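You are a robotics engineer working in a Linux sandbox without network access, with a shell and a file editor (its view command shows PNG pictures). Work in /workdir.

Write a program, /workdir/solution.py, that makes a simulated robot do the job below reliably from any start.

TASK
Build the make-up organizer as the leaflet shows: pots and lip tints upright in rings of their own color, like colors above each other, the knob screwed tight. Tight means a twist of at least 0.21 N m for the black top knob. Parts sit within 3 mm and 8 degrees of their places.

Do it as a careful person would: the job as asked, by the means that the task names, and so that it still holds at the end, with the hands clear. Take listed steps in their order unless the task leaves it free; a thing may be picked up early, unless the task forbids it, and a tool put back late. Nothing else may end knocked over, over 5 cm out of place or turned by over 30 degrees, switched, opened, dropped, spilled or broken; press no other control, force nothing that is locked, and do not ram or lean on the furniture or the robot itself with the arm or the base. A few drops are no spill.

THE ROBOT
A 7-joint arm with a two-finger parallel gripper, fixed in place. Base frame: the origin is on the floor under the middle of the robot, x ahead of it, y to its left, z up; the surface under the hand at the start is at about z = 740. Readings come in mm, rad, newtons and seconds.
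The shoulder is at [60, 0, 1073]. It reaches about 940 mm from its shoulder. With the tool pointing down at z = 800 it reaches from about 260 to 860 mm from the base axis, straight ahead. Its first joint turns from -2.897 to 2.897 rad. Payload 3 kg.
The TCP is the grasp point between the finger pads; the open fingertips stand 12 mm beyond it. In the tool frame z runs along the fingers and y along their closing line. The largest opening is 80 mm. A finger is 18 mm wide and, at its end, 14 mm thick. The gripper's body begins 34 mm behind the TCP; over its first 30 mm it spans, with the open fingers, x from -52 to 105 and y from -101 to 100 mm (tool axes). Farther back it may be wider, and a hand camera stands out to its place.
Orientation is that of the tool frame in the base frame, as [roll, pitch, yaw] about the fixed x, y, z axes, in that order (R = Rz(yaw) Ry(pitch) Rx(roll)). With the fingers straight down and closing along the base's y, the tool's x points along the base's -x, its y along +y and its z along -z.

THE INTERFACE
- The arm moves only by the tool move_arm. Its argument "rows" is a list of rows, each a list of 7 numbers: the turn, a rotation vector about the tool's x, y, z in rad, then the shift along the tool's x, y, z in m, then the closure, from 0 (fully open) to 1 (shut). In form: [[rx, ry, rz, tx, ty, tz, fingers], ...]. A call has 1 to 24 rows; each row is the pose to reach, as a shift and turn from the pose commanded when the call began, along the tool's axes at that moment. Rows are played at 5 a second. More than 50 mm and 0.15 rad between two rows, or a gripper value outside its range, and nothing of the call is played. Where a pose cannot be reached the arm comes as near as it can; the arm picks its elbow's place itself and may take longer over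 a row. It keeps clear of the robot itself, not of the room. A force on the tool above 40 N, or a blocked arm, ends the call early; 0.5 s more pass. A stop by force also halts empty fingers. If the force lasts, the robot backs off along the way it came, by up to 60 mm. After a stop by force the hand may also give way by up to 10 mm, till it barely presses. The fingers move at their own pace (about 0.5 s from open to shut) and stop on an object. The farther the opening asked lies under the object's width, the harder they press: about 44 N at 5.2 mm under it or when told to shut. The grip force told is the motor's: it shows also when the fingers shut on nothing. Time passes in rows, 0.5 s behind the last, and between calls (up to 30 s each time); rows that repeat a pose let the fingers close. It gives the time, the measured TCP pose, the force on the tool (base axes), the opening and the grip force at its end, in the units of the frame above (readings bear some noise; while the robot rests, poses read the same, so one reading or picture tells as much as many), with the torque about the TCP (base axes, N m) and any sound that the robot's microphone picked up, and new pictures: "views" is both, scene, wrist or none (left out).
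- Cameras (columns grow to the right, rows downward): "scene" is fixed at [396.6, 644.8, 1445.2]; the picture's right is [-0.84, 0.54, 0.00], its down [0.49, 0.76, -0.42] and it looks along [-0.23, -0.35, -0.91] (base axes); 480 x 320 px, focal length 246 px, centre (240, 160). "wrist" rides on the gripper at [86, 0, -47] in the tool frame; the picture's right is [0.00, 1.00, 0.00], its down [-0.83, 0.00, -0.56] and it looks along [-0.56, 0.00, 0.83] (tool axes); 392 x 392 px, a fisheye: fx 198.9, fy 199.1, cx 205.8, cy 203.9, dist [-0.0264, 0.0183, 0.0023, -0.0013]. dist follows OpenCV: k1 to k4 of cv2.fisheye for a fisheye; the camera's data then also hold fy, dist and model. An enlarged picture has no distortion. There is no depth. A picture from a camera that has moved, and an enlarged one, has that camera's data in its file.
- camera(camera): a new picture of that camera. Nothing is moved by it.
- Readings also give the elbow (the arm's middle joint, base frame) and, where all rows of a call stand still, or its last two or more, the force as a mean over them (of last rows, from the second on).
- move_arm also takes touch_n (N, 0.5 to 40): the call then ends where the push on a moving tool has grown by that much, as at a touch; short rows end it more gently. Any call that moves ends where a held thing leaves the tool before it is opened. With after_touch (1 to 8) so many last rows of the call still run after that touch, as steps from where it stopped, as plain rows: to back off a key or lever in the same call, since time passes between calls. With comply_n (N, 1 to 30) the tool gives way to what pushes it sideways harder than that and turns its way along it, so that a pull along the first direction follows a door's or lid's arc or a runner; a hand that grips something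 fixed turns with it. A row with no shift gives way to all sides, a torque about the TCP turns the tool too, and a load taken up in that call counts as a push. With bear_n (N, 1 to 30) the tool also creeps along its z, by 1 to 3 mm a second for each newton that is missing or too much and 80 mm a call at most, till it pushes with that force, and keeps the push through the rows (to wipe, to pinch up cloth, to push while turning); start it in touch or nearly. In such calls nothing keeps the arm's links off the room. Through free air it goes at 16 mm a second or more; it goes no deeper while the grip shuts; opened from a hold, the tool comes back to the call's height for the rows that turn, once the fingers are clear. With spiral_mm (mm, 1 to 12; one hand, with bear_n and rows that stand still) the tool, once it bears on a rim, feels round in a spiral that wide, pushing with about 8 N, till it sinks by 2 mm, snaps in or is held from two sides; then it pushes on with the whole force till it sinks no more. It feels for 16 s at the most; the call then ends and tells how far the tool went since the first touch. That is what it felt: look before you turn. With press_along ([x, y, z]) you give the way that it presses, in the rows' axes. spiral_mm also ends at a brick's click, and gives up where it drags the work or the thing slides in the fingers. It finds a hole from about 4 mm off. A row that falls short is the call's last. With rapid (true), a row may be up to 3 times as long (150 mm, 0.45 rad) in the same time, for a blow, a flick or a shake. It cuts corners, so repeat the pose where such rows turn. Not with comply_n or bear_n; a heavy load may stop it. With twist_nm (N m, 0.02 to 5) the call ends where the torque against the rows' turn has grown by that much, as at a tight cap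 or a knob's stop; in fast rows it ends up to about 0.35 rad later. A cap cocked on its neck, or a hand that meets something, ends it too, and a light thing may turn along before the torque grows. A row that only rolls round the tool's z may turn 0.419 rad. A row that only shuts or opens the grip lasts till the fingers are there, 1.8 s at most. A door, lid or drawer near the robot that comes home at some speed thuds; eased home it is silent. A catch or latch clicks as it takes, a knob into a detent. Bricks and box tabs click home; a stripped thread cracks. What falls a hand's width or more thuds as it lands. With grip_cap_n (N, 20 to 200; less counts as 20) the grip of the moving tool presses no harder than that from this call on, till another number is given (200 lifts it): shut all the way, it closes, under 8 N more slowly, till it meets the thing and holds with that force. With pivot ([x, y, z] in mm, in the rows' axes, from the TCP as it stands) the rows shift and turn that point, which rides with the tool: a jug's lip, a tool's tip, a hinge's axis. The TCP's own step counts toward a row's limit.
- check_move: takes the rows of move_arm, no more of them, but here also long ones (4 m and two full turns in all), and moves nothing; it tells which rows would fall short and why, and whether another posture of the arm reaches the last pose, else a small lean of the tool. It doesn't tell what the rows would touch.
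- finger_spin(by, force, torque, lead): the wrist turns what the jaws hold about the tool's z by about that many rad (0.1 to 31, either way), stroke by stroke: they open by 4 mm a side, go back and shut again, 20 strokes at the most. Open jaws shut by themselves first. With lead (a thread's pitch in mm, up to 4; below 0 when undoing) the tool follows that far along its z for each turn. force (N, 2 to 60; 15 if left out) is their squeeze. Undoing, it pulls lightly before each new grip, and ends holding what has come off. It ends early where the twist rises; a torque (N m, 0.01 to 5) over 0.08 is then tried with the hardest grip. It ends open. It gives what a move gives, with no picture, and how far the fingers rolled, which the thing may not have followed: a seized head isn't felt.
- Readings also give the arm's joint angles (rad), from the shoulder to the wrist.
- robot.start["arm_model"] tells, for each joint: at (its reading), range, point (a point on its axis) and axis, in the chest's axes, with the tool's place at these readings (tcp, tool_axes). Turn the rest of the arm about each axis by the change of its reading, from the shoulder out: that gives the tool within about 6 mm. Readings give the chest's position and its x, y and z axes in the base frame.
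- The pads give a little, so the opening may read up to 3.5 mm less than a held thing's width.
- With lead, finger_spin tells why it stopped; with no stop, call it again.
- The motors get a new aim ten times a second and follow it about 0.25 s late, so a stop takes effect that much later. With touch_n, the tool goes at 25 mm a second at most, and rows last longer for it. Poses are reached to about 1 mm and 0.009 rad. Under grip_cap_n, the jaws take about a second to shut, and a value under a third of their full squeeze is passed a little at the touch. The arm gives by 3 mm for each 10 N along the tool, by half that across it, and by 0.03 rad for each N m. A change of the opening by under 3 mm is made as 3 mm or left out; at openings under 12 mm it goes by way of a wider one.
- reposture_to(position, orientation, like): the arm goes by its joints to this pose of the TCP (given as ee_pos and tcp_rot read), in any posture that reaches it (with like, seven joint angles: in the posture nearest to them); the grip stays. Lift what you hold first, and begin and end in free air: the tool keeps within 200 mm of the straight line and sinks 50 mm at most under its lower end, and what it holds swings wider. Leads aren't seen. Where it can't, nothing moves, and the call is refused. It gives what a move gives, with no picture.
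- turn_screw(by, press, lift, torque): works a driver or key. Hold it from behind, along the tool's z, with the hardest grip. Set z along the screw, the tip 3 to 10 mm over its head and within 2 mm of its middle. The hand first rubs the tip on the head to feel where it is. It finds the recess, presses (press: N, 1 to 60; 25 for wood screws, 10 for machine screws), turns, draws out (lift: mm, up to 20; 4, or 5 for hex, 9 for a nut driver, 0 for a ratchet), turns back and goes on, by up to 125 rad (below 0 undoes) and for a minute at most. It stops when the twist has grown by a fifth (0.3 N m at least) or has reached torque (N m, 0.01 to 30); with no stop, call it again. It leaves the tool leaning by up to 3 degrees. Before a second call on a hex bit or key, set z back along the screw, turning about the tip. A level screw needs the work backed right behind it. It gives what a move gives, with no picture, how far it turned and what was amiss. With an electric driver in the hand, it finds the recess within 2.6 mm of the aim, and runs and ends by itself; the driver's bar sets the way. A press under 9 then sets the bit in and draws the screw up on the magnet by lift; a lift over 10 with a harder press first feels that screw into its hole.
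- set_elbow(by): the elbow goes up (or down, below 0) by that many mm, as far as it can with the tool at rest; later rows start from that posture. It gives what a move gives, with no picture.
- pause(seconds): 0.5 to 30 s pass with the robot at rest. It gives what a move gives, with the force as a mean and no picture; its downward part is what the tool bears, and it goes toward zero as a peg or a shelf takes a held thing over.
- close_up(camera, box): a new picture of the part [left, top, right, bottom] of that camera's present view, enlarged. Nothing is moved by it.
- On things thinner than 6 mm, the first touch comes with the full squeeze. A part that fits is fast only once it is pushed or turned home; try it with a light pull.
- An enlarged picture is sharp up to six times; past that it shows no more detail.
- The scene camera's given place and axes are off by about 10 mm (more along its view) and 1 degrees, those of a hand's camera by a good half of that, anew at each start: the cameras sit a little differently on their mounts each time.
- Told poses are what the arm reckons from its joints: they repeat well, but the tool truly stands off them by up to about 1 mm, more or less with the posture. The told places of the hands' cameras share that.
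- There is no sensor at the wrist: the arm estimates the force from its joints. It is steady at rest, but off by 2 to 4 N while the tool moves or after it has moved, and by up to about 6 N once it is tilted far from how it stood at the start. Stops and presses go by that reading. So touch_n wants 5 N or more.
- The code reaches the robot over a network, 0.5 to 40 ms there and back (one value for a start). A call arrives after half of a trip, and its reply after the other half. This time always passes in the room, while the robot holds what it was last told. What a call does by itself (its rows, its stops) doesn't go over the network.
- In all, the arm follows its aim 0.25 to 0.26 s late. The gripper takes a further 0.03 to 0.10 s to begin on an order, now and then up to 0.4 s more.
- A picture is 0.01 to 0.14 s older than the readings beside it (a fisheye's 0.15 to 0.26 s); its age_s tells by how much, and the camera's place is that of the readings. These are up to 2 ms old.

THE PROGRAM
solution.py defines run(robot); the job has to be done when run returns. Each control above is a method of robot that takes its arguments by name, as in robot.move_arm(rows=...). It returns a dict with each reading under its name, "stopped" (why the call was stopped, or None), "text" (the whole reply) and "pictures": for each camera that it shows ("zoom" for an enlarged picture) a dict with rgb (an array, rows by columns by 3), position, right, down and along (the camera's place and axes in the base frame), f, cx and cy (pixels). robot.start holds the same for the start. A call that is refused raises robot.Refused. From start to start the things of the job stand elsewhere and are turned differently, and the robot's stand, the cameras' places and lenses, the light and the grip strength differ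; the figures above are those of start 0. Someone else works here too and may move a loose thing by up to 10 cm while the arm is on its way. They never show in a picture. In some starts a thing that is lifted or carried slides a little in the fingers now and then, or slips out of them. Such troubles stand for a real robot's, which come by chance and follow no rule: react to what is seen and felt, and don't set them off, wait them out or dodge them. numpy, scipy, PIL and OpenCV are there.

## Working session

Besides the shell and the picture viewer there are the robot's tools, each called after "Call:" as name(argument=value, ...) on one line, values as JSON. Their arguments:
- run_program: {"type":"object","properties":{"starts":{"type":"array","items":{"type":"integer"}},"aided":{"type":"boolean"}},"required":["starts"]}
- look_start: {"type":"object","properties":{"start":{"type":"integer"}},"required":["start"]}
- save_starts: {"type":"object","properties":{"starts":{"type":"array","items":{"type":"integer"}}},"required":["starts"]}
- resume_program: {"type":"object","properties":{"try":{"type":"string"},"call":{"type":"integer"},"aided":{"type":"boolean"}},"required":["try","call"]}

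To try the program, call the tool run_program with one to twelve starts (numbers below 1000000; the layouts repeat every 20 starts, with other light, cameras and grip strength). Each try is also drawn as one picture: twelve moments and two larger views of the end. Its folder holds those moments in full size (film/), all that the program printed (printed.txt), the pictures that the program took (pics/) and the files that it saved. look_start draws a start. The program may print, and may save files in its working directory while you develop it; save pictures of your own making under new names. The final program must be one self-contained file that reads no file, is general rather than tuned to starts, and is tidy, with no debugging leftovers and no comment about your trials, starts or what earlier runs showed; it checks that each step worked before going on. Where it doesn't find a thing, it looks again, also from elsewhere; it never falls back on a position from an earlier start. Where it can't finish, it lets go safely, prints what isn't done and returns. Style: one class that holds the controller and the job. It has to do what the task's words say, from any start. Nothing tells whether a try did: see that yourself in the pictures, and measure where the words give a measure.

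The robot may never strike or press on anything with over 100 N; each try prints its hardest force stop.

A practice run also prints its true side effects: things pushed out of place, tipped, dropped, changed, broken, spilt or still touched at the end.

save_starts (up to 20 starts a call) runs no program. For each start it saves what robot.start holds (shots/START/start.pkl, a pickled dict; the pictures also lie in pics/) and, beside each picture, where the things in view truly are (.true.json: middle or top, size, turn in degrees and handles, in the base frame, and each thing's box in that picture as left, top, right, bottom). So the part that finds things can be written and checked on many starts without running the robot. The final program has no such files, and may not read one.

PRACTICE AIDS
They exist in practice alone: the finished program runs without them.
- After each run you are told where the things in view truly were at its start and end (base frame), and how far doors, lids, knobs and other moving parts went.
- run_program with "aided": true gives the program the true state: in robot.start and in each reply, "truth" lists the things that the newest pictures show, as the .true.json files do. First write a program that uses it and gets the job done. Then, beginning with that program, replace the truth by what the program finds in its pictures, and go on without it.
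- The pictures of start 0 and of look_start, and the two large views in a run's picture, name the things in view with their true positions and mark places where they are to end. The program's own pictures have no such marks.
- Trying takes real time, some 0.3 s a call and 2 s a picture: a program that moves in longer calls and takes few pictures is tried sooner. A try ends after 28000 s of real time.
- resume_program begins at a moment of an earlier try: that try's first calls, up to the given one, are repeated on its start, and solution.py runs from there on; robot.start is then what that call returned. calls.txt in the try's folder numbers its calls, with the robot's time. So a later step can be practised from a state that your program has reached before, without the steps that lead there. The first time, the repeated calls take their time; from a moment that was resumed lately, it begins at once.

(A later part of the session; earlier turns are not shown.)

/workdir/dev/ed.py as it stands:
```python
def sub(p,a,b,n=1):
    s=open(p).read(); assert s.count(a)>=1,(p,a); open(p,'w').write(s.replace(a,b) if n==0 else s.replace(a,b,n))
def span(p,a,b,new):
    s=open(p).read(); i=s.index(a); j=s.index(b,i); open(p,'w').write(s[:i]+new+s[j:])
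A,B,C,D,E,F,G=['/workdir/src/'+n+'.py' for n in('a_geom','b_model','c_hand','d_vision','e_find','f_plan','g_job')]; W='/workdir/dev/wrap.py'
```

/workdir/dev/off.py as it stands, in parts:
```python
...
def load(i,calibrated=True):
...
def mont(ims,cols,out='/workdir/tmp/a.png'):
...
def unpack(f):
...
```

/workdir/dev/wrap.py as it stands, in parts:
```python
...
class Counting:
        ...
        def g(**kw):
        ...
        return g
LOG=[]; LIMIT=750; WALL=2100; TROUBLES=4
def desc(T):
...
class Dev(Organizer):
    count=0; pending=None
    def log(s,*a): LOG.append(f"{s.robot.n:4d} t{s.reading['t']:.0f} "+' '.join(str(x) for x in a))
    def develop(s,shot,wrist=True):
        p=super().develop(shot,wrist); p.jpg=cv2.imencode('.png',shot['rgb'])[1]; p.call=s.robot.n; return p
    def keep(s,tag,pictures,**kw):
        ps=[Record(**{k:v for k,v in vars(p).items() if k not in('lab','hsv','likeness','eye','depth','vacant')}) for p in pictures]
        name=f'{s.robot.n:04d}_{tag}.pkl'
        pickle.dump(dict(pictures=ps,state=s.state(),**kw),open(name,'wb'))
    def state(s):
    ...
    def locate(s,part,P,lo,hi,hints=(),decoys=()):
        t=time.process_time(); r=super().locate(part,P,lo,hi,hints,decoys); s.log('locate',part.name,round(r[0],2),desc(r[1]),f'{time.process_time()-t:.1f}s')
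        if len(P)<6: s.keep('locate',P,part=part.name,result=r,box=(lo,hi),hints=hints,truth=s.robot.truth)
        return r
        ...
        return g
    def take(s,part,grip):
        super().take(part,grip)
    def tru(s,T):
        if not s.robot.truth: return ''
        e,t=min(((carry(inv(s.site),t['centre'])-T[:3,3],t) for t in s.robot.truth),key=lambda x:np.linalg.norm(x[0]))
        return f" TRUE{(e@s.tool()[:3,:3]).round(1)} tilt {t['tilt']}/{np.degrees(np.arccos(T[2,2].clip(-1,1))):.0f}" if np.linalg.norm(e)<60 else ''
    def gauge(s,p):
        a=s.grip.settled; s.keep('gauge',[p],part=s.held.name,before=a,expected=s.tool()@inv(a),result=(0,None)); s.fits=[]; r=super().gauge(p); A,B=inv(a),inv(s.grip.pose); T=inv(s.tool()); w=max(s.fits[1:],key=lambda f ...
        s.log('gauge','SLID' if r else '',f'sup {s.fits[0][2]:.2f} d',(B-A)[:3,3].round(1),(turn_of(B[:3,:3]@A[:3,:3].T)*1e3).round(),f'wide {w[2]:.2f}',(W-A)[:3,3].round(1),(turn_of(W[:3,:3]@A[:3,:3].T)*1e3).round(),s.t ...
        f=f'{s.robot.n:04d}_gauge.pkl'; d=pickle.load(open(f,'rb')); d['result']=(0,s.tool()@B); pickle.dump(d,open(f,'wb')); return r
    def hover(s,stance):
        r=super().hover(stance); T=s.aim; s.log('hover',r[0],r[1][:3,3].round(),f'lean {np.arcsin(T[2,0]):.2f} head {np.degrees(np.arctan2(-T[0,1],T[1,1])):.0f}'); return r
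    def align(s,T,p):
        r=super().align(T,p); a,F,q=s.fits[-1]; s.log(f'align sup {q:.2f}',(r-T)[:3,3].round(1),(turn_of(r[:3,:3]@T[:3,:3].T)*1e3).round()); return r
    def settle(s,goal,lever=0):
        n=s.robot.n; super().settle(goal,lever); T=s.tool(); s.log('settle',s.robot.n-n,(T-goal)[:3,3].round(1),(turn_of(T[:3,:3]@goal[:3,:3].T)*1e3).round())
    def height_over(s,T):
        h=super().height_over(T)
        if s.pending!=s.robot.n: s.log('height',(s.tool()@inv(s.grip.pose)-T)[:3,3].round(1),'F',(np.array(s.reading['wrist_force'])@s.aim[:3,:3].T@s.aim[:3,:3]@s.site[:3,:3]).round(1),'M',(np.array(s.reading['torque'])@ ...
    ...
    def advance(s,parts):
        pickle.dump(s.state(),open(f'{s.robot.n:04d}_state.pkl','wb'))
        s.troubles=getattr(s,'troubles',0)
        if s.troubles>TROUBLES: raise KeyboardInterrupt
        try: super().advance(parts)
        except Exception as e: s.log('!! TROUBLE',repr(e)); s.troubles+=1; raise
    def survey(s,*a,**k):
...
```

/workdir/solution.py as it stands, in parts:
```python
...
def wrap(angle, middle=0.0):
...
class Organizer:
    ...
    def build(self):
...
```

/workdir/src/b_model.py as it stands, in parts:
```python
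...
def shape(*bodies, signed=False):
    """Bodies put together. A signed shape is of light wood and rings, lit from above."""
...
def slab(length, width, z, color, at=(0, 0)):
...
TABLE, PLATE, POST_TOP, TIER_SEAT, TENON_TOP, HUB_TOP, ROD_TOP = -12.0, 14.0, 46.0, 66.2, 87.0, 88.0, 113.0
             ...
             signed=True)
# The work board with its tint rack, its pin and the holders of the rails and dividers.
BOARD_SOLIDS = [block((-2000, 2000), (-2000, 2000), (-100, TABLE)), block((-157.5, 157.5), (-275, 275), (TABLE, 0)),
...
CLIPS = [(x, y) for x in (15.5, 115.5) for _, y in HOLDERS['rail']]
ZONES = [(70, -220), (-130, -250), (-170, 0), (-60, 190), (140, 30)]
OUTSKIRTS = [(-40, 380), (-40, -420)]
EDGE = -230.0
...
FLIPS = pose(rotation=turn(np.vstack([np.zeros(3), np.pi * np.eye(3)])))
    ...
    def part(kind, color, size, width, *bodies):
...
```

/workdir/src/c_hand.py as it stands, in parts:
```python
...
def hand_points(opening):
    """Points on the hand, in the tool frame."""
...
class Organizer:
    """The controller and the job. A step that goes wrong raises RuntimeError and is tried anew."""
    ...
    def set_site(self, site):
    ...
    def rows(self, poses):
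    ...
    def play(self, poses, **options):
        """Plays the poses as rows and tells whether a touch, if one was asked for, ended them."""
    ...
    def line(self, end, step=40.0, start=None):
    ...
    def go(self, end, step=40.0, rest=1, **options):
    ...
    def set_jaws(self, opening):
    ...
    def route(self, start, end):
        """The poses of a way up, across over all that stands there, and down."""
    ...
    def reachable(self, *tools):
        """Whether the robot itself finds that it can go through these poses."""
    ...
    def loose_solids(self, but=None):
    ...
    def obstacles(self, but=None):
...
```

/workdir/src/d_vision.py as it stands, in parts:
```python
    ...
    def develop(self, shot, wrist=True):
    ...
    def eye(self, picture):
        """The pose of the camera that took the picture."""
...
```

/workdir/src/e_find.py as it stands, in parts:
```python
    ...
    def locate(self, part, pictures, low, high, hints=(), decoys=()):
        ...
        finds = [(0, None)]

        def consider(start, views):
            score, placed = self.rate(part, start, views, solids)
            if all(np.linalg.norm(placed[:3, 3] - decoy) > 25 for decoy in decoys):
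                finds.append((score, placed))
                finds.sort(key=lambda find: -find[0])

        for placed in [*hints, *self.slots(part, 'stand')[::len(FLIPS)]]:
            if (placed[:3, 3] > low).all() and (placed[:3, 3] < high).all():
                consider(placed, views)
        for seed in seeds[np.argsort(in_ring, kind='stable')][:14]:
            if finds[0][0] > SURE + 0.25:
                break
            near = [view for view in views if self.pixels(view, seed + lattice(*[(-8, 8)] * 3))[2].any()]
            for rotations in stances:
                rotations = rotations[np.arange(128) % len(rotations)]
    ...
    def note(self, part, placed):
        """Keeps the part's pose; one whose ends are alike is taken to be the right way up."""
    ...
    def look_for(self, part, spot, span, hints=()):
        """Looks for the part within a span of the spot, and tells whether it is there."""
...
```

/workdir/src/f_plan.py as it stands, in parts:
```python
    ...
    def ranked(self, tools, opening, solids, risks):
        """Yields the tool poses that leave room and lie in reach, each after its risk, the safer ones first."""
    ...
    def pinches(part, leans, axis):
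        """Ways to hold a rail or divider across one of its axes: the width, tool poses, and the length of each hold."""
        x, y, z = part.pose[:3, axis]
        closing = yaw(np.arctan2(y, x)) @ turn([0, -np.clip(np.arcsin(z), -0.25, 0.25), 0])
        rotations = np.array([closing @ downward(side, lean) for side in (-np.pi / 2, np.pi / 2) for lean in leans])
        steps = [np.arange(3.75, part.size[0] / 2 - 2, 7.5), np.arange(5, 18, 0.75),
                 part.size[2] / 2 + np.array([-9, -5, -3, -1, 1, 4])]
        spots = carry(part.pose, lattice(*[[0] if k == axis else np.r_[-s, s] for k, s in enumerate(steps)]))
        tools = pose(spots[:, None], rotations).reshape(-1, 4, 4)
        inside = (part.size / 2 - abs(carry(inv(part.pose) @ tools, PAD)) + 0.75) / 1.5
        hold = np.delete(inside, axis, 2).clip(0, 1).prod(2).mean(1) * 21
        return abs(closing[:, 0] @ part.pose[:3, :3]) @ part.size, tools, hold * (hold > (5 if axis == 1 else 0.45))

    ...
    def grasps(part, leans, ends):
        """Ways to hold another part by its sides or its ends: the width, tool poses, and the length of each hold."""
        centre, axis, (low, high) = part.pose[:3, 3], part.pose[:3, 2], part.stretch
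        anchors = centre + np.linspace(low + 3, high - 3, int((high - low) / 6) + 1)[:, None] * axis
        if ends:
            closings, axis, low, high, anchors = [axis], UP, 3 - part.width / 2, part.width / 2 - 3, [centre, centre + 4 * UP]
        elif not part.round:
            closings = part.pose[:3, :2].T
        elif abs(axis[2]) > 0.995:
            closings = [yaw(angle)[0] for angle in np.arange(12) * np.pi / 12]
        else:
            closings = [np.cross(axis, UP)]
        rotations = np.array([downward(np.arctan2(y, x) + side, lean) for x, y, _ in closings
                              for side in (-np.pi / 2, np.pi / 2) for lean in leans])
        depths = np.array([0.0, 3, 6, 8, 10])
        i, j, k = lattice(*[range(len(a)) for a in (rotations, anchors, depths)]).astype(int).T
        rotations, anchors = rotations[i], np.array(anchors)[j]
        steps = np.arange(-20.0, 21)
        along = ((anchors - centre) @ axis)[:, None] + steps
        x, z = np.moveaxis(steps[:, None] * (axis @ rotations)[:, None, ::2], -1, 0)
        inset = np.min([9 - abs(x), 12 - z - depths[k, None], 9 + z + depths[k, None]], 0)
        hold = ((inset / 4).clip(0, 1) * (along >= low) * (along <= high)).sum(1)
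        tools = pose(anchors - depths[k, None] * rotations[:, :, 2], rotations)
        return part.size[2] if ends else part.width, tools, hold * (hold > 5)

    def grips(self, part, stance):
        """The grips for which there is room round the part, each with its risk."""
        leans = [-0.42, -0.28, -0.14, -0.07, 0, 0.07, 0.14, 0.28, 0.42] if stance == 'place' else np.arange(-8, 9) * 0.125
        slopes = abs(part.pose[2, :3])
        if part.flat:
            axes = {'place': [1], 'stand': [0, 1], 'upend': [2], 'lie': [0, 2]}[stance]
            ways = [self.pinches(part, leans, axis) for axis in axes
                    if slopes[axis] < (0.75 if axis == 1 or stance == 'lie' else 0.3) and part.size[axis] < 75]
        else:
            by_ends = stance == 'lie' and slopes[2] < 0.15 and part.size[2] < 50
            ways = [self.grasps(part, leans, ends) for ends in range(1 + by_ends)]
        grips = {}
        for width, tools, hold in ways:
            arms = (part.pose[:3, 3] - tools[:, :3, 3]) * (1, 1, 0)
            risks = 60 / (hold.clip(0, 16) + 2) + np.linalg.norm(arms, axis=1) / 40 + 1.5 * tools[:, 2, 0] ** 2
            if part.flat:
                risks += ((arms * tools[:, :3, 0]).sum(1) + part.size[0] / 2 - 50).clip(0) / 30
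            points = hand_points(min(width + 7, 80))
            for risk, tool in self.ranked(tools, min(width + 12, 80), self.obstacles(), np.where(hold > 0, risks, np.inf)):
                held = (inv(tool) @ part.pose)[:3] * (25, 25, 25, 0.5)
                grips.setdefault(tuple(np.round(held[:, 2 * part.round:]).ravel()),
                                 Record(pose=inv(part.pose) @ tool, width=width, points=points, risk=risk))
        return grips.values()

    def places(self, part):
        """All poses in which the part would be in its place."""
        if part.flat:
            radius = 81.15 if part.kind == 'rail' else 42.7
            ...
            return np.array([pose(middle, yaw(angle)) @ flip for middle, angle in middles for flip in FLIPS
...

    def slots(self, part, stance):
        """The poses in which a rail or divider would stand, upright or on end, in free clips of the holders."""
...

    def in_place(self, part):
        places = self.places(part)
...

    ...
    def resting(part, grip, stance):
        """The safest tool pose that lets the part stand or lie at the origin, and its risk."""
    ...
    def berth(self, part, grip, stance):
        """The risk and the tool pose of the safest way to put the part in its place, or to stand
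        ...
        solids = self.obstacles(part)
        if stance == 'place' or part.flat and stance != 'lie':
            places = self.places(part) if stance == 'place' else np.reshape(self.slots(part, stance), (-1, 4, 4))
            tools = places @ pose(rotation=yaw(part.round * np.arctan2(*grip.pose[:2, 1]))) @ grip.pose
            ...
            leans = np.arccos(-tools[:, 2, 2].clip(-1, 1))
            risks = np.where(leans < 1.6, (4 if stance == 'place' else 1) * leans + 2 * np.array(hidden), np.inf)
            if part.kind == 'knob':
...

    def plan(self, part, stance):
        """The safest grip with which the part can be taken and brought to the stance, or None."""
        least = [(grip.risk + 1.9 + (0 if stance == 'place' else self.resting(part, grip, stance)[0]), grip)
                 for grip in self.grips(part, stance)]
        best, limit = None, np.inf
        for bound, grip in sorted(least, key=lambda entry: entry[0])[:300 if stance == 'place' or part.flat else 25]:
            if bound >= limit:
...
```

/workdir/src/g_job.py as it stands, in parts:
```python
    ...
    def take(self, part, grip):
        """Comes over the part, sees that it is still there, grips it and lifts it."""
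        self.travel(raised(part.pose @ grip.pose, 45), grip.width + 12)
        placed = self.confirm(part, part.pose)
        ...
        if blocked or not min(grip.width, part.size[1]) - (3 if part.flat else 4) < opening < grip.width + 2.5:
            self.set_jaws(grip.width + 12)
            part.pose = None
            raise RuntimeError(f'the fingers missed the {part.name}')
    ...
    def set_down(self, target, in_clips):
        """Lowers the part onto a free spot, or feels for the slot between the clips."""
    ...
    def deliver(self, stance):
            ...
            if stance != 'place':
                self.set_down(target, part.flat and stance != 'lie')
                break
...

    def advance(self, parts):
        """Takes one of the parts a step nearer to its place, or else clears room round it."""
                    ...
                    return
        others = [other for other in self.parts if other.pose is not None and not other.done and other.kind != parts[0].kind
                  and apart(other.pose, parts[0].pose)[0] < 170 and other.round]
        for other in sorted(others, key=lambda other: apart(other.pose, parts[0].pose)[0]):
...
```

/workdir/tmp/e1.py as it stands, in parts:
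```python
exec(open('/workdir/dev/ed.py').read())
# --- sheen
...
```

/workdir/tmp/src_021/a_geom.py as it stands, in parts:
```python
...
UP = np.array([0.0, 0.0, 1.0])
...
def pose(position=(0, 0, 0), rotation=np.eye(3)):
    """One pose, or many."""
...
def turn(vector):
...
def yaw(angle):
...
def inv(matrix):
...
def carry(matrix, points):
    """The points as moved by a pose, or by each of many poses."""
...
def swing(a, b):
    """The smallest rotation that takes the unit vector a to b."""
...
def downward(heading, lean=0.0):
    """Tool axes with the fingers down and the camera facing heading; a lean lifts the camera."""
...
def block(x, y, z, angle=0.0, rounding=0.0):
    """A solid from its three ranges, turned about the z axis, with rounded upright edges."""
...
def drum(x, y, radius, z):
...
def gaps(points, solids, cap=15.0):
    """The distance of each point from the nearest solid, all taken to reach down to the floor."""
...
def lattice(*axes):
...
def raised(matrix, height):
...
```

```bash
cd /workdir && cat > tmp/t7.py <<'E'
exec(open('/workdir/dev/off.py').read())
def lh(T): return f'lean {np.arcsin(T[2,0]):.2f} head {np.degrees(np.arctan2(-T[0,1],T[1,1])):.0f} z {T[2,3]:.1f}'
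X=turn([np.pi/2,0,0])
for k,st,T in[(0,'0192',pose((0,112,2.5),yaw(.1)@X)),(1,'0192',pose((-30,330,-9.5),yaw(1)@X)),(4,'0309',pose((-60,115,2.5),yaw(.3)@X)),(4,'0309',pose((45,45,21.5),yaw(.3)@X)),(0,'0192',pose((60,150,14.5),yaw(.1)@X)),(0,'0192',pose((45,10,24),yaw(1.5)@turn([0,.1,0])@X)),(0,'0192',pose((-20,105,12),turn([.8,0,0])))]:
    o,P,d=unpack(f'/workdir/runs/021_start0/{st}_state.pkl'); o.reachable=lambda *a:True; p=o.parts[k]; o.note(p,T); print('==',p.name,T[:3,3])
    for it in range(5):
        for rung,stance in enumerate(p.stances):
            if stance=='place' and p.pose[2,2]<.8: continue
            t=time.time(); g=o.plan(p,stance)
            if g: break
            print('  ',stance,'none',round(time.time()-t,1))
        if not g: break
        r,T=o.berth(p,g,stance); N=T@inv(g.pose); print('  ',stance,f'{g.risk:.1f} {r:.1f} w{g.width:.0f}',g.pose[:3,3],lh(p.pose@g.pose),'->',lh(T),N[:3,3],N[2,:3],round(time.time()-t,1))
        if stance=='lie': N=pose((*N[:2,3],2.5+TABLE*(abs(N[1,3])>275)),swing(N[:3,1],UP*np.sign(N[2,1]))@N[:3,:3])
        o.note(p,N)
        if stance=='place': break
E
python tmp/t7.py
```

```text
== walnut rail [  0.  112.    2.5]
   stand none 0.0
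   upend none 1.5
   lie none 1.3
== walnut rail [-30.  330.   -9.5]
   stand none 0.0
   upend 20.4 3.8 w30 [41.25 11.75 -0.  ] lean -0.00 head 57 z 2.2 -> lean -1.57 head 90 z 117.2 [115.5 180.   76. ] [1. 0. 0.] 1.0
   stand none 1.8
   upend 10.9 2.0 w30 [56.25  6.5   0.  ] lean -0.00 head 90 z 132.2 -> lean -0.00 head 90 z 132.2 [ 15.5 180.   76. ] [1. 0. 0.] 3.1
   stand none 2.1
   upend 10.9 2.0 w30 [56.25  6.5   0.  ] lean -0.00 head 90 z 132.2 -> lean -0.00 head 90 z 132.2 [ 15.5 180.   76. ] [1. 0. 0.] 3.2
   stand none 2.1
   upend 10.6 2.0 w30 [56.25  6.5   0.  ] lean -0.00 head 90 z 132.2 -> lean -0.00 head 90 z 132.2 [ 15.5 180.   76. ] [1. 0. 0.] 3.3
   stand none 2.1
   upend 10.6 2.0 w30 [56.25  6.5   0.  ] lean -0.00 head 90 z 132.2 -> lean -0.00 head 90 z 132.2 [ 15.5 180.   76. ] [1. 0. 0.] 3.3
== white divider [-60.  115.    2.5]
   stand none 0.8
   upend none 0.5
   lie none 1.3
== white divider [45.  45.  21.5]
   stand none 0.9
   upend none 0.7
   lie none 1.5
== walnut rail [ 60.  150.   14.5]
   stand none 0.0
   upend none 1.7
   lie none 1.6
== walnut rail [45. 10. 24.]
   stand none 0.0
   upend 11.8 3.0 w30 [-48.75   5.    -0.  ] lean -0.38 head 86 z 33.8 -> lean 1.10 head -90 z 124.8 [ 15.5 145.   76. ] [-1.  0. -0.] 2.0
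   stand none 2.7
   upend 10.9 2.0 w30 [-56.25  -6.5    0.  ] lean 0.00 head 90 z 132.3 -> lean 0.00 head 90 z 132.3 [ 15.5 145.   76. ] [-1. -0.  0.] 3.6
   stand none 2.7
   upend 10.9 2.0 w30 [-56.25  -6.5    0.  ] lean 0.00 head 90 z 132.3 -> lean 0.00 head 90 z 132.3 [ 15.5 145.   76. ] [-1. -0.  0.] 3.6
   stand none 2.5
   upend 10.9 2.0 w30 [-56.25  -6.5    0.  ] lean 0.00 head 90 z 132.3 -> lean 0.00 head 90 z 132.3 [ 15.5 145.   76. ] [-1. -0.  0.] 3.2
   stand none 2.3
   upend 10.9 2.0 w30 [-56.25  -6.5    0.  ] lean 0.00 head 90 z 132.3 -> lean 0.00 head 90 z 132.3 [ 15.5 145.   76. ] [-1. -0.  0.] 3.3
== walnut rail [-20. 105.  12.]
   stand none 0.7
   upend none 0.0
   lie none 1.3
```

```bash
cd /workdir && cat > tmp/s5.py <<'E'
exec(open('/workdir/dev/off.py').read())
ims=[]
def boxes(kind,dx,L,a,b,h):
    x0={'rail':65.2,'divider':-90.2}[kind]
    return shape(*[slab(L,b-a,(0,h),'white',(x0+s*dx,y+t*(a+b)/2)) for s in(-1,1) for t in(-1,1) for y in(145,180,215,250)])
for f in('0367_confirm','0293_confirm','0349_confirm'):
    o,P,d=unpack(f'/workdir/runs/021_start0/{f}.pkl'); p=P[0]; im=cv2.resize(p.rgb[:,:,::-1],None,fx=1.6,fy=1.6,interpolation=cv2.INTER_CUBIC); E=inv(o.eye(p))
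    for x0,dx in((65.2,float(sys.argv[1])),(-90.2,float(sys.argv[2]))):
        for s in(-1,1):
            for y in(145,180,215,250):
                for t in(-1,1):
                    c=carry(E,[(x0+s*dx+a,y+t*b,12) for a,b in((-5,3.2),(5,3.2),(5,7.7),(-5,7.7))])
                    if c[:,2].min()>10: cv2.polylines(im,[((c[:,:2]/c[:,2:]*p.focal+p.centre)*1.6).round().astype(np.int32)],True,(0,255,0))
    ims.append(im)
mont(ims,3)
E
python tmp/s5.py 50 17
```

```text
(no output)
```

View /workdir/tmp/a.png

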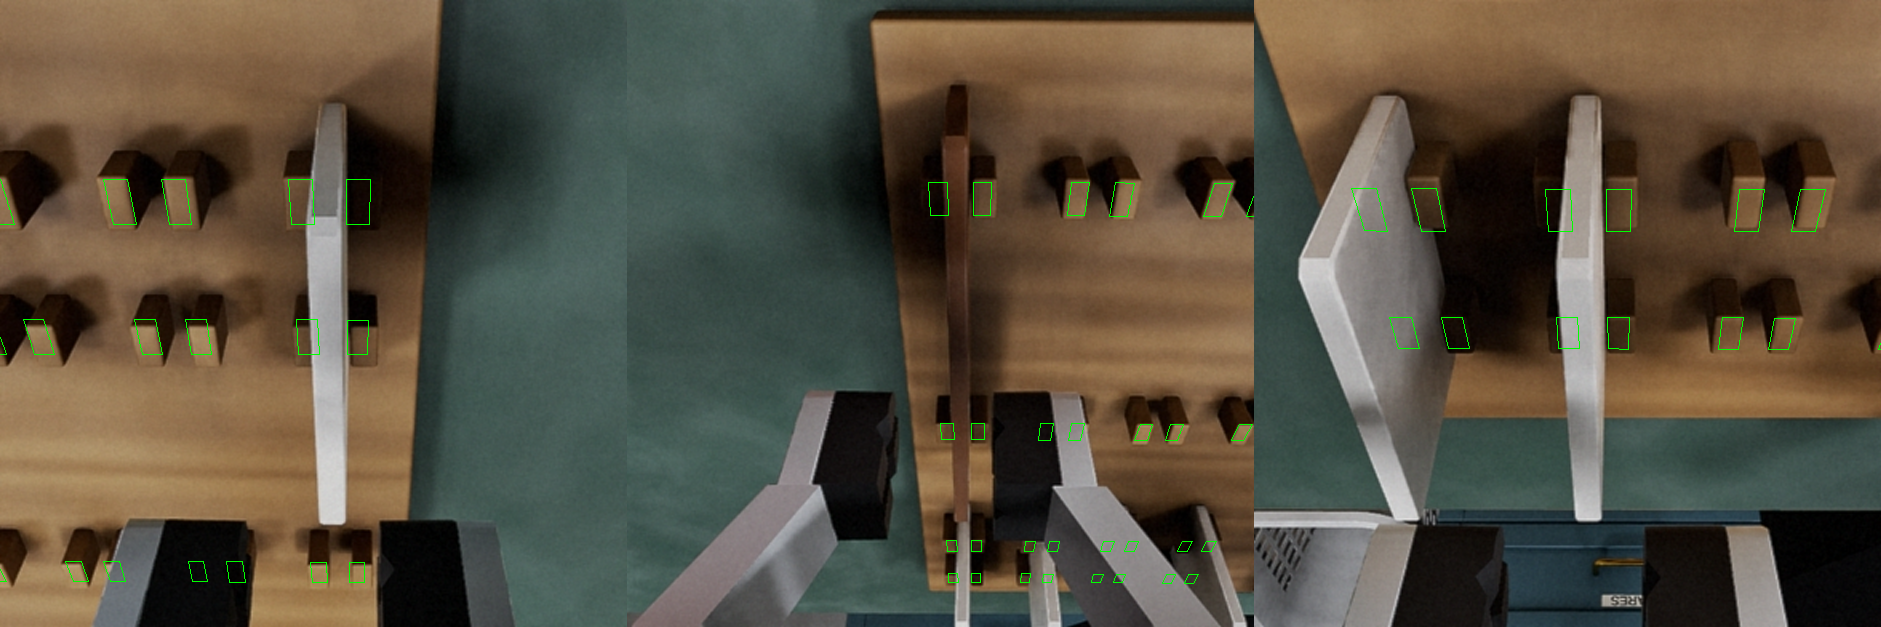

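```bash
cd /workdir && cat > tmp/e2.py <<'E'
exec(open('/workdir/dev/ed.py').read())
span(B,"# The work board with","ZONES = [",'''ROWS = (145, 180, 215, 250)
HOLDERS = {'rail': [(65, y) for y in ROWS], 'divider': [(-90, y) for y in ROWS]}
CLIPS = [(x, y) for x in (15, 115) for y in ROWS]
# The table, and the work board with its tint rack, its pin and the clips that hold the rails and dividers.
BOARD_SOLIDS = [block((-2000, 2000), (-2000, 2000), (-100, TABLE)), block((-157.5, 157.5), (-275, 275), (TABLE, 0)),
                block((-152, -120), (-94, 94), (0, 20)), drum(135, 38, 4, (0, 12))] + [
    block((x - 5, x + 5), (y - 8.2, y + 8.2), (0, 12)) for x in (-108, -72, 15, 115) for y in ROWS]
''')
span(F,"    def slots(","    def in_place(",'''    def slots(self, part, on_end):
        """The poses in which a rail or divider would stand in free clips: upright in its holder, or on end."""
        slots = [pose((*at, part.size[2] / 2)) for at in HOLDERS.get(part.kind, ())]
        if on_end:
            slots = [pose((*at, part.size[0] / 2), turn([0, np.pi / 2, 0])) @ flip for at in CLIPS for flip in FLIPS]
        others = self.loose_solids(part)
        return np.reshape([slot for slot in slots if gaps(carry(slot, part.shape.skin), others).min() > 8], (-1, 4, 4))

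''')
sub(E,"*self.slots(part, 'stand')[::len(FLIPS)]]","*self.slots(part, False)]")
sub(F,"""part.flat and stance != 'lie':
            places = self.places(part) if stance == 'place' else np.reshape(self.slots(part, stance), (-1, 4, 4))""","""part.flat and stance == 'upend':
            places = self.places(part) if stance == 'place' else self.slots(part, True)""")
sub(G,"self.set_down(target, part.flat and stance != 'lie')","self.set_down(target, part.flat and stance == 'upend')")
sub(F,"[:300 if stance == 'place' or part.flat else 25]","[:300 if stance == 'place' or part.flat and stance == 'upend' else 25]")
span(F,"    def grips(self","    def places(",'''    def ways(self, part, stance, leans):
        """The ways to hold the part from which it could be brought to the stance."""
        slopes = abs(part.pose[2, :3])
        if part.flat:
            return [self.pinches(part, leans, axis) for axis in {'place': [1], 'stand': [0, 1], 'upend': [2], 'lie': [0, 2]}[stance]
                    if slopes[axis] < (0.75 if axis == 1 or stance == 'lie' else 0.3) and part.size[axis] < 75]
        by_ends = stance == 'lie' and slopes[2] < 0.15 and part.size[2] < 50
        return [self.grasps(part, leans, ends) for ends in range(1 + by_ends)]

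    def grips(self, part, stance):
        """The grips for which there is room round the part, each with its risk. In a tight spot the jaws open less."""
        leans = [-0.42, -0.28, -0.14, -0.07, 0, 0.07, 0.14, 0.28, 0.42] if stance == 'place' else np.arange(-8, 9) * 0.125
        grips = {}
        for width, tools, hold in self.ways(part, stance, leans):
            arms = (part.pose[:3, 3] - tools[:, :3, 3]) * (1, 1, 0)
            risks = 60 / (hold.clip(0, 16) + 2) + np.linalg.norm(arms, axis=1) / 40 + 1.5 * tools[:, 2, 0] ** 2
            if part.flat:
                risks += ((arms * tools[:, :3, 0]).sum(1) + part.size[0] / 2 - 50).clip(0) / 30
            points = hand_points(min(width + 7, 80))
            for gape, extra in ((min(width + 12, 80), 0), (min(width + 6, 80), 2)):
                for risk, tool in self.ranked(tools, gape, self.obstacles(), risks + extra):
                    held = (inv(tool) @ part.pose)[:3] * (25, 25, 25, 0.5)
                    grips.setdefault(tuple(np.round(held[:, 2 * part.round:]).ravel()),
                                     Record(pose=inv(part.pose) @ tool, width=width, gape=gape, points=points, risk=risk))
                if len(grips) > 40:
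                    break
        return grips.values()

    def plan_drag(self, part):
        """The pose in which the shut fingers can press on the part, and a shift that leaves room to grip it."""
        solids, points = self.obstacles(part), carry(part.pose, np.vstack([part.shape.skin, part.shape.points[::4]]))
        spots = carry(part.pose, np.outer((0, -0.2, 0.2, -0.4, 0.4), part.size * np.eye(3)[part.size.argmax()]))
        for spot in spots:
            spot[2] = points[np.linalg.norm((points - spot)[:, :2], axis=1) < 16, 2].max(initial=spot[2]) + 12
        presses = pose(spots[:, None], [downward(heading) for heading in np.arange(12) * np.pi / 6]).reshape(-1, 4, 4)
        presses = [tool for _, tool in self.ranked(presses, 0, solids, np.repeat((0.0, 1, 1, 3, 3), 12))]
        ways = [way for stance in ('stand', 'lie') for way in self.ways(part, stance, [0])]
        sunk, fingers = min(gaps(points + 2 * UP, solids).min(), 0), hand_points(0)[::3]
        for length, angle in lattice((15, 25, 40, 60, 85, 110), np.arange(24) * np.pi / 12):
            path = np.linspace(0, length, 9)[:, None, None] * yaw(angle)[:, 0]
            shift = path[-1, 0]
            if (gaps(points + 2 * UP + path, solids).min() > sunk - 1 and (points + shift)[:, 0].min() > EDGE + 20 and any(
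                    next(self.ranked(pose(shift) @ tools, min(width + 20, 80), solids, 0 * hold), None) for width, tools, hold in ways)):
                for tool in presses:
                    if gaps(carry(tool, fingers) + path, solids).min() > 1 and self.reachable(tool, pose(shift) @ tool):
                        return tool, shift
        return None, None

''')
sub(F,"        return abs(closing[:, 0] @ part.pose[:3, :3]) @ part.size, tools, hold * (hold > (5 if axis == 1 else 0.45))",
"""        firm = hold > (5 if axis == 1 else 0.45)
        return abs(closing[:, 0] @ part.pose[:3, :3]) @ part.size, tools[firm], hold[firm]""")
sub(F,"tools, hold * (hold > 5)","tools[hold > 5], hold[hold > 5]")
sub(G,"self.travel(raised(part.pose @ grip.pose, 45), grip.width + 12)","self.travel(raised(part.pose @ grip.pose, 45), grip.gape)")
sub(G,"            self.set_jaws(grip.width + 12)\n            part.pose = None","            self.set_jaws(grip.gape)\n            part.pose = None")
sub(G,"    def advance(self",'''    def drag(self, part):
        """Draws a part that lies too near to other things into the open, with the shut fingers pressed on it."""
        press, shift = self.plan_drag(part)
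        if press is None:
            return False
        self.travel(raised(press, 25), 0)
        if self.go(raised(press, -6), 5, touch_n=5):
            self.reading = self.robot.move_arm(rows=self.rows(self.line(pose(shift) @ self.aim, 6)), views='none', bear_n=6)
        self.aim = self.tool()
        self.go(raised(self.aim, 40), 10)
        self.look_for(part, part.seen + shift / 2, 40)
        return True

    def advance(self''')
sub(G,"""                    return
        others = [""","""                    return
            if any(self.drag(part) for part in group):
                return
        others = [""")
sub(W,"    def take(s,part,grip):\n        super().take(part,grip)\n",'''    def take(s,part,grip):
        super().take(part,grip); s.log('took',s.reading['opening'],s.tru(s.tool()@inv(grip.pose)) if 0 else '')
    def drag(s,part):
        t=time.process_time(); r=super().drag(part); s.log('DRAG',part.name,r,desc(part.pose)); return r
    def plan_drag(s,part):
        t=time.process_time(); r=super().plan_drag(part); s.log('plan_drag',desc(r[0]),r[1],f'{time.process_time()-t:.1f}s'); return r
    def travel(s,end,opening=None):
        k=[i for i,p in enumerate(s.parts) if p is s.held]
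        if k and k[0] in FORCE and k[0] not in s.dropped:
            s.dropped=s.dropped+k; way=s.route(s.aim,end); poses=[]
            for stop in way: poses+=s.line(stop,start=poses[-1] if poses else None)
            n=int(np.random.default_rng(int(s.reading['t']*10)).uniform(.15,1)*len(poses)); rows=s.rows(poses[max(0,n-18):n+2]) if n<=18 else None
            if rows is None: s.play(poses[:n-18]); rows=s.rows(poses[n-18:n+2])
            for r in rows[-2:]: r[6]=float(max(0,1-(s.reading['opening']+5)/80))
            s.reading=s.robot.move_arm(rows=rows+rows[-1:]*2,views='none'); s.aim=s.tool(); lost,s.held=s.held,None; lost.seen=(s.aim@inv(s.grip.pose))[:3,3]; s.opening=s.reading['opening']
            s.log('FORCED DROP',lost.name,n,len(poses),lost.seen.round()); raise RuntimeError('forced')
        return super().travel(end,opening)
''')
sub(W,"count=0; pending=None","count=0; pending=None; dropped=[]")
sub(W,"LOG=[]; LIMIT","FORCE=[]; LOG=[]; LIMIT")
sub(W,"s.troubles+=1; raise","s.troubles+='forced' not in repr(e); raise")
sub(W,"s.log('locate',part.name,round(r[0],2),desc(r[1]),","s.log('locate',part.name,round(r[0],2),desc(r[1]),s.tru(r[1]) if r[1] is not None and len(P)<6 else '',")
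E
python tmp/e2.py; sed -i 's/        if not g: break\n        r,T/XX/' tmp/t7.py; python - <<'E'
s=open('/workdir/tmp/t7.py').read()
s=s.replace("        if not g: break\n","""        if not g:
            t=time.time(); T,sh=o.plan_drag(p); print('   drag',sh,None if T is None else (lh(T),T[:3,3]),round(time.time()-t,1))
            if T is None: break
            o.note(p,pose(sh)@p.pose); continue
""")
open('/workdir/tmp/t7.py','w').write(s)
E
python tmp/t7.py
```

```text
== walnut rail [  0.  112.    2.5]
   stand none 0.0
   upend none 3.3
   lie none 2.9
   drag None None 1.0
== walnut rail [-30.  330.   -9.5]
   stand none 0.0
   upend 20.4 3.8 w30 [41.25 11.75 -0.  ] lean -0.00 head 57 z 2.2 -> lean -1.57 head 90 z 117.2 [115. 180.  76.] [1. 0. 0.] 1.3
   stand 6.9 5.9 w5 [ 63.75   0.   -12.  ] lean -0.63 head -0 z 139.8 -> lean 0.95 head -90 z 15.0 [ -1. 450.   3.] [ 0.  0. -1.] 3.2
   place 6.8 2.3 w5 [41.25  0.   10.  ] lean -0.07 head 90 z 13.0 -> lean -0.07 head -0 z 39.0 [ 0.   81.15 29.  ] [-0. -0.  1.] 2.1
== white divider [-60.  115.    2.5]
   stand none 1.6
   upend none 1.1
   lie none 2.9
   drag [ 7.5  12.99  0.  ] ('lean 0.00 head 120 z 17.0', array([-60., 115.,  17.])) 0.3
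   stand none 1.8
   upend none 1.2
   lie 28.9 5.9 w69 [ 0. 14. 14.] lean 0.00 head 107 z 16.5 -> lean -0.00 head 90 z 4.5 [-44.  405.   -9.5] [0. 1. 0.] 2.8
   stand none 0.5
   upend 24.1 5.8 w46 [-26.25  13.25   0.  ] lean -0.12 head -0 z 3.8 -> lean 1.45 head 90 z 60.7 [ 15.  215.   34.5] [-1. -0.  0.] 0.5
   stand 6.2 5.3 w5 [-11.25   0.    14.  ] lean -0.50 head 180 z 45.8 -> lean 1.07 head 150 z 25.0 [ -1. 405.  11.] [ 0. -0.  1.] 3.2
   place 6.2 2.3 w5 [-18.75   0.    14.  ] lean -0.07 head -30 z 25.0 -> lean -0.07 head 90 z 51.0 [ -0.  -42.7  37. ] [-0. -0.  1.] 4.6
== white divider [45.  45.  21.5]
   stand none 1.6
   upend none 0.9
   lie none 2.3
   drag [ 3.88 14.49  0.  ] ('lean 0.00 head -0 z 36.0', array([45., 45., 36.])) 0.2
   stand none 1.5
   upend none 1.1
   lie none 3.0
   drag [-10.61  10.61   0.  ] ('lean 0.00 head 90 z 36.0', array([35.7 , 55.41, 36.  ])) 0.5
   stand none 1.6
   upend 14.7 5.3 w46 [11.25  9.5   0.  ] lean -0.25 head -163 z 31.0 -> lean 1.32 head 90 z 45.7 [ 15.  215.   34.5] [ 1. -0. -0.] 1.2
   stand 6.4 5.3 w5 [18.75  0.   14.  ] lean -0.50 head 180 z 53.2 -> lean 1.07 head 150 z 25.0 [ -1. 405.  11.] [-0. -0.  1.] 3.2
   place 6.2 2.3 w5 [-18.75   0.    14.  ] lean -0.07 head 150 z 25.0 -> lean -0.07 head 90 z 51.0 [ -0.  -42.7  37. ] [0. 0. 1.] 4.5
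== walnut rail [ 60.  150.   14.5]
   stand none 0.0
   upend 26.2 3.5 w30 [-71.25  11.75  -0.  ] lean -0.00 head -174 z 26.2 -> lean -1.57 head 90 z 147.2 [115. 145.  76.] [-1.  0. -0.] 4.3
   stand 7.2 6.0 w5 [-63.75   0.   -12.  ] lean -0.63 head 0 z 139.8 -> lean 0.95 head -90 z 15.0 [ -1. 450.   3.] [-0.  0. -1.] 3.6
   place 6.8 2.3 w5 [-41.25   0.    10.  ] lean -0.07 head 90 z 13.0 -> lean -0.07 head -0 z 39.0 [ 0.   81.15 29.  ] [ 0. -0.  1.] 2.3
== walnut rail [45. 10. 24.]
   stand none 0.0
   upend 11.8 3.0 w30 [-48.75   5.    -0.  ] lean -0.38 head 86 z 33.8 -> lean 1.10 head -90 z 124.8 [ 15. 145.  76.] [-1.  0. -0.] 2.6
   stand 7.3 5.3 w5 [-48.75   0.    10.  ] lean -0.75 head -180 z 124.8 -> lean 0.82 head -60 z 13.0 [ -1. 450.   3.] [-0. -0.  1.] 3.7
   place 6.8 2.3 w5 [-41.25   0.    10.  ] lean -0.07 head 120 z 13.0 -> lean -0.07 head -0 z 39.0 [ 0.   81.15 29.  ] [-0.  0.  1.] 2.8
== walnut rail [-20. 105.  12.]
   stand none 1.6
   upend none 0.0
   lie none 2.4
   drag [-10.61  10.61   0.  ] ('lean 0.00 head 60 z 36.2', array([-20. , 105. ,  36.2])) 0.6
   stand none 1.3
   upend none 0.0
   lie none 2.9
   drag [-15.   0.   0.] ('lean 0.00 head 60 z 36.2', array([-30.61, 115.61,  36.2 ])) 0.4
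   stand none 1.5
   upend none 0.0
   lie none 2.5
   drag [15.  0.  0.] ('lean 0.00 head 120 z 36.2', array([-45.61, 115.61,  36.2 ])) 0.1
   stand none 1.0
   upend none 0.0
   lie none 2.3
   drag [-15.   0.   0.] ('lean 0.00 head 60 z 36.2', array([-30.61, 115.61,  36.2 ])) 0.4
   stand none 1.2
   upend none 0.0
   lie none 2.4
   drag [15.  0.  0.] ('lean 0.00 head 120 z 36.2', array([-45.61, 115.61,  36.2 ])) 0.1
```

```bash
cd /workdir && cat > tmp/s6.py <<'E'
exec(open('/workdir/dev/off.py').read())
ims=[]
for i in (0,1,2,3,4,5,7,9,12,15):
    S,st,B=pickle.load(open(f'/workdir/data/s{i}.pkl','rb')); o=Organizer(Record(start=st)); o.set_site(B); sh=st['pictures']['scene']; p=o.develop(sh,False)
    G=lattice(np.arange(450,-350,-2.),np.arange(750,-750,-2.),[TABLE]); c=carry(inv(o.eye(p)),G); u=(c[:,:2]/c[:,2:]*p.focal+p.centre).reshape(400,750,2).astype(np.float32)
    im=cv2.remap(sh['rgb'][:,:,::-1].copy(),u,None,cv2.INTER_LINEAR)
    for y in(-450,0,450): cv2.line(im,((750-y)//2,0),((750-y)//2,400),(0,255,0))
    for x in(-130,130): cv2.line(im,(0,(450-x)//2),(750,(450-x)//2),(0,255,0))
    ims.append(cv2.resize(im,(600,320)))
mont(ims[:9],3)
E
python tmp/s6.py
```

```text
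(no output)
```

View /workdir/tmp/a.png

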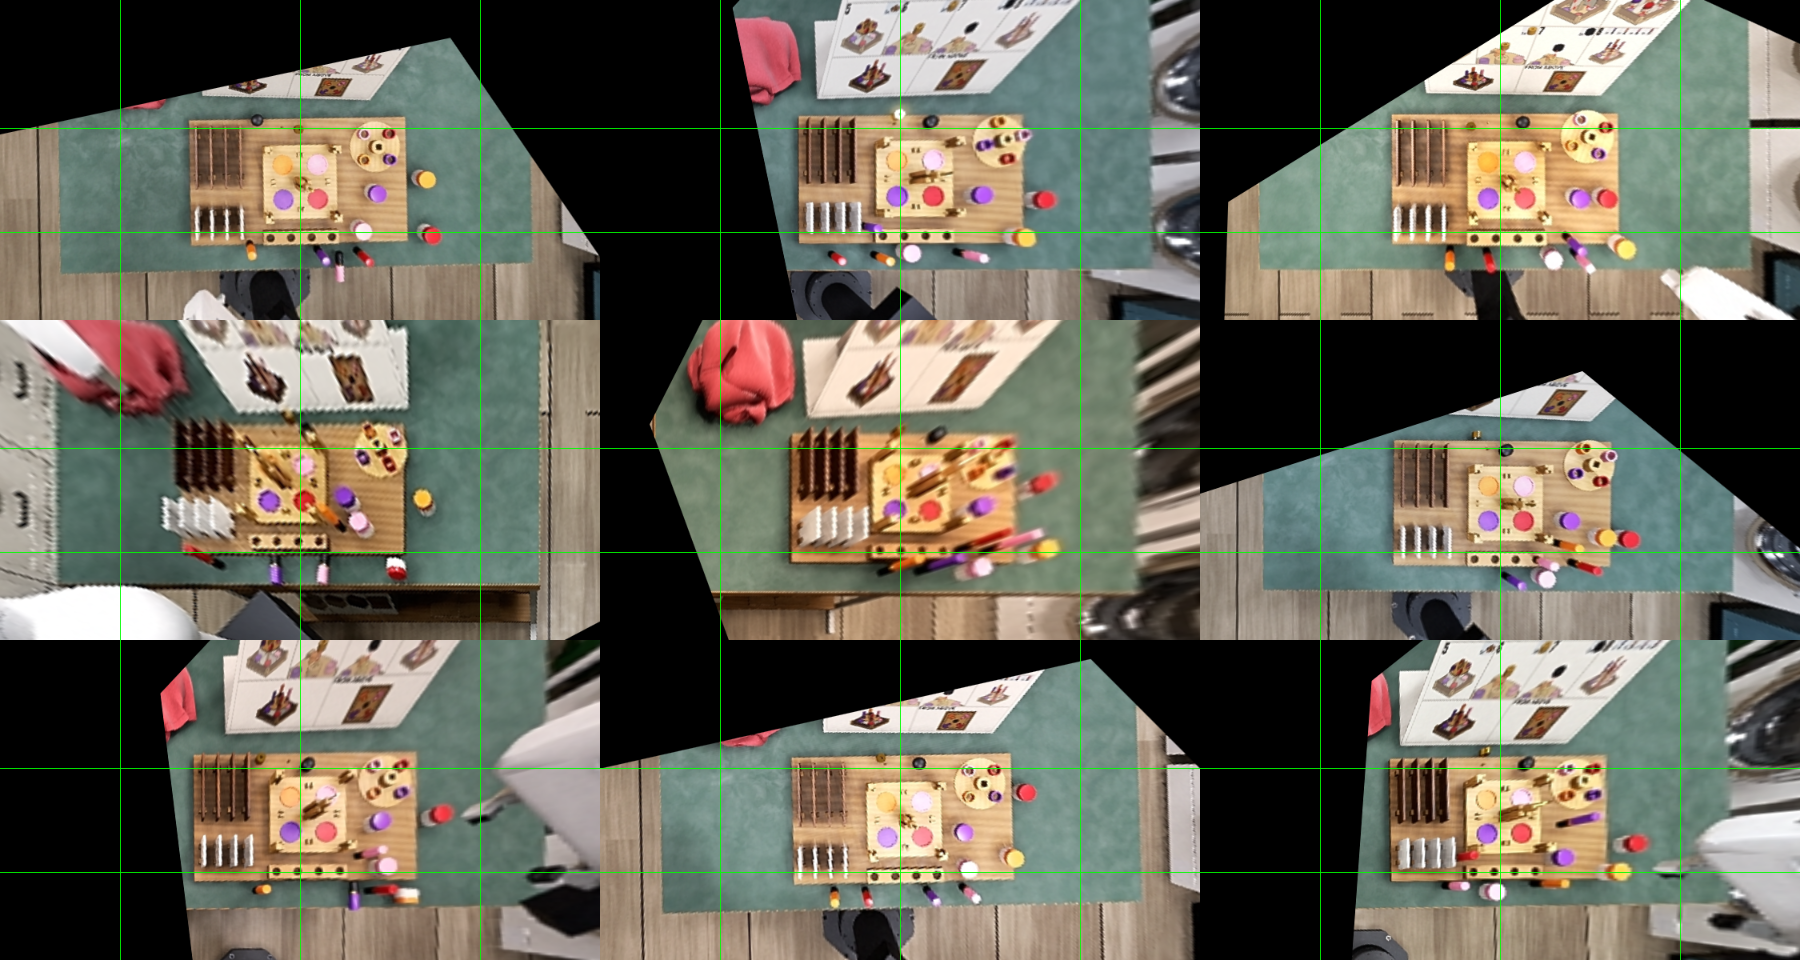

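```bash
cd /workdir && cat > tmp/e3.py <<'E'
exec(open('/workdir/dev/ed.py').read())
span(F,"        sunk, fingers = min(","        return None, None",'''        sunk, fingers = min(gaps(points, solids).min(), -2) - 1, hand_points(0)[::3]
        along = np.arctan2(*(spots[2] - spots[1])[1::-1])
        for spare, length, angle in lattice((20, 10), (20, 40, 60, 85, 110), along + np.arange(24) * np.pi / 12):
            path = np.linspace(0, length, 9)[:, None, None] * yaw(angle)[:, 0]
            shift = path[-1, 0]
            if (gaps(points + path, solids).min() > sunk and (points + shift)[:, 0].min() > EDGE + 20 and any(
                    next(self.ranked(pose(shift) @ tools, min(width + spare, 80), solids, 0 * hold), None) for width, tools, hold in ways)):
                for tool in presses:
                    if gaps(carry(tool, fingers) + path, solids).min() > 1 and self.reachable(tool, pose(shift) @ tool):
                        return tool, shift
''')
sub(F,"(4 if stance == 'place' else 1) * leans + 2 * np.array(hidden), np.inf)","(4 if stance == 'place' else 1.5 - tools[:, 2, 0]) * leans + 2 * np.array(hidden), np.inf)")
E
python tmp/e3.py; python tmp/t7.py | head -14
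cat > dev/build.sh <<'E'
#!/bin/bash
# build.sh [final | state.pkl | -] [extra python line]
cd /workdir; cat src/*.py > solution.py
[ "$1" = final ] && exit
cat dev/wrap.py >> solution.py
[ -n "$1" ] && [ "$1" != - ] && python -c "import base64,zlib;print('RESUME=%r'%base64.b64encode(zlib.compress(open('$1','rb').read())))" >> solution.py
[ -n "$2" ] && echo "$2" >> solution.py
python -m py_compile solution.py
E
dev/build.sh - "FORCE=[0,1,2,3,4,5,6,7]; TROUBLES=3; WALL=2000; LIMIT=900"
```

```text
== walnut rail [  0.  112.    2.5]
   stand none 0.0
   upend none 3.3
   lie none 2.9
   drag [59.7   5.99  0.  ] ('lean 0.00 head 120 z 17.0', array([  0., 112.,  17.])) 0.7
   stand none 0.0
   upend 24.5 2.7 w30 [41.25 13.25  0.  ] lean -0.12 head -174 z 15.8 -> lean 1.45 head -90 z 117.2 [115. 145.  76.] [1. 0. 0.] 3.1
   stand 7.0 6.0 w5 [ 63.75   0.   -12.  ] lean -0.62 head -0 z 139.7 -> lean 0.95 head -90 z 15.0 [ -1. 450.   3.] [ 0.  0. -1.] 3.1
   place 6.8 2.3 w5 [41.25 -0.   10.  ] lean -0.07 head 90 z 13.0 -> lean -0.07 head -0 z 39.0 [ 0.   81.15 29.  ] [-0. -0.  1.] 2.0
== walnut rail [-30.  330.   -9.5]
   stand none 0.0
   upend 20.4 6.2 w30 [41.25 11.75 -0.  ] lean -0.00 head 57 z 2.2 -> lean -1.57 head 90 z 117.2 [115. 180.  76.] [1. 0. 0.] 1.7
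   stand 6.9 5.9 w5 [ 63.75   0.   -12.  ] lean -0.63 head -0 z 139.8 -> lean 0.95 head -90 z 15.0 [ -1. 450.   3.] [ 0.  0. -1.] 3.3
   place 6.8 2.3 w5 [41.25  0.   10.  ] lean -0.07 head 90 z 13.0 -> lean -0.07 head -0 z 39.0 [ 0.   81.15 29.  ] [-0. -0.  1.] 2.0
```

```bash
cd /workdir && cat > tmp/e4.py <<'E'
exec(open('/workdir/dev/ed.py').read())
sub(F,"""        others = self.loose_solids(part)
        return np.reshape([slot for slot in slots if gaps(carry(slot, part.shape.skin), others).min() > 8], (-1, 4, 4))
""","""        slots = np.reshape(slots, (-1, 4, 4))
        return slots[gaps(carry(slots, part.shape.skin[:60]), self.loose_solids(part)).min(1) > 8] if part.flat else slots
""")
span(F,"        least = [(grip.risk + 1.9","        best, limit",'''        fixed = stance == 'place' or part.flat and stance == 'upend'
        least = [(grip.risk + 1.9 + (0 if fixed else self.resting(part, grip, stance)[0]), grip)
                 for grip in self.grips(part, stance)]
''')
sub(F,"[:300 if stance == 'place' or part.flat and stance == 'upend' else 25]","[:500 if fixed else 25]")
E
python tmp/e4.py; python tmp/t7.py | grep -v none | head -24; dev/build.sh - "FORCE=[0,1,2,3,4,5,6,7]; TROUBLES=3; WALL=2000; LIMIT=900"
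```

```text
== walnut rail [  0.  112.    2.5]
   drag [59.7   5.99  0.  ] ('lean 0.00 head 120 z 17.0', array([  0., 112.,  17.])) 0.7
   upend 24.5 2.7 w30 [41.25 13.25  0.  ] lean -0.12 head -174 z 15.8 -> lean 1.45 head -90 z 117.2 [115. 145.  76.] [1. 0. 0.] 2.9
   stand 7.0 6.0 w5 [ 63.75   0.   -12.  ] lean -0.62 head -0 z 139.7 -> lean 0.95 head -90 z 15.0 [ -1. 450.   3.] [ 0.  0. -1.] 3.2
   place 6.8 2.3 w5 [41.25 -0.   10.  ] lean -0.07 head 90 z 13.0 -> lean -0.07 head -0 z 39.0 [ 0.   81.15 29.  ] [-0. -0.  1.] 2.1
== walnut rail [-30.  330.   -9.5]
   upend 20.2 2.9 w30 [-26.25  12.5    0.  ] lean -0.00 head 57 z 3.0 -> lean 1.57 head -90 z 102.2 [115. 180.  76.] [-1.  0. -0.] 1.4
   stand 7.2 5.9 w5 [-56.25   0.   -12.  ] lean -0.63 head 0 z 132.2 -> lean 0.95 head -90 z 15.0 [ -1. 450.   3.] [-0.  0. -1.] 3.1
   place 6.8 2.3 w5 [-41.25   0.    10.  ] lean -0.07 head 90 z 13.0 -> lean -0.07 head -0 z 39.0 [ 0.   81.15 29.  ] [ 0. -0.  1.] 2.1
== white divider [-60.  115.    2.5]
   drag [13.59 14.67  0.  ] ('lean 0.00 head 120 z 17.0', array([-60., 115.,  17.])) 0.3
   lie 28.9 5.9 w69 [ 0. 14. 14.] lean 0.00 head 107 z 16.5 -> lean -0.00 head 90 z 4.5 [-44.  405.   -9.5] [0. 1. 0.] 3.0
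   upend 24.1 5.1 w46 [-26.25  13.25   0.  ] lean -0.12 head -0 z 3.8 -> lean 1.45 head 90 z 60.7 [ 15.  215.   34.5] [-1. -0.  0.] 1.4
   stand 6.2 5.3 w5 [-11.25   0.    14.  ] lean -0.50 head 180 z 45.8 -> lean 1.07 head 150 z 25.0 [ -1. 405.  11.] [ 0. -0.  1.] 3.1
   place 6.2 2.3 w5 [-18.75   0.    14.  ] lean -0.07 head -30 z 25.0 -> lean -0.07 head 90 z 51.0 [ -0.  -42.7  37. ] [-0. -0.  1.] 4.8
== white divider [45.  45.  21.5]
   drag [ 4.43 19.5   0.  ] ('lean 0.00 head 90 z 36.0', array([45., 45., 36.])) 0.2
   upend 15.3 5.1 w46 [-3.75  9.5  -0.  ] lean -0.38 head -163 z 31.0 -> lean 1.20 head 90 z 30.8 [ 15.  250.   34.5] [ 1.  0. -0.] 1.8
   stand 6.4 5.2 w5 [11.25  0.   14.  ] lean -0.50 head 180 z 45.8 -> lean 1.07 head 150 z 25.0 [ -1. 405.  11.] [-0. -0.  1.] 3.1
   place 6.2 2.3 w5 [-18.75   0.    14.  ] lean -0.07 head 150 z 25.0 -> lean -0.07 head 90 z 51.0 [ -0.  -42.7  37. ] [-0.  0.  1.] 4.7
== walnut rail [ 60.  150.   14.5]
   upend 22.9 2.7 w30 [-71.25  11.75  -0.  ] lean -0.00 head 6 z 26.2 -> lean 1.57 head 90 z 147.2 [ 15. 145.  76.] [-1.  0.  0.] 4.1
   stand 7.1 5.3 w5 [-48.75   0.    10.  ] lean -0.75 head 180 z 124.8 -> lean 0.82 head -60 z 13.0 [ -1. 450.   3.] [ 0. -0.  1.] 3.4
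   place 6.8 2.3 w5 [-41.25   0.    10.  ] lean -0.07 head 120 z 13.0 -> lean -0.07 head -0 z 39.0 [ 0.   81.15 29.  ] [ 0. -0.  1.] 2.7
```

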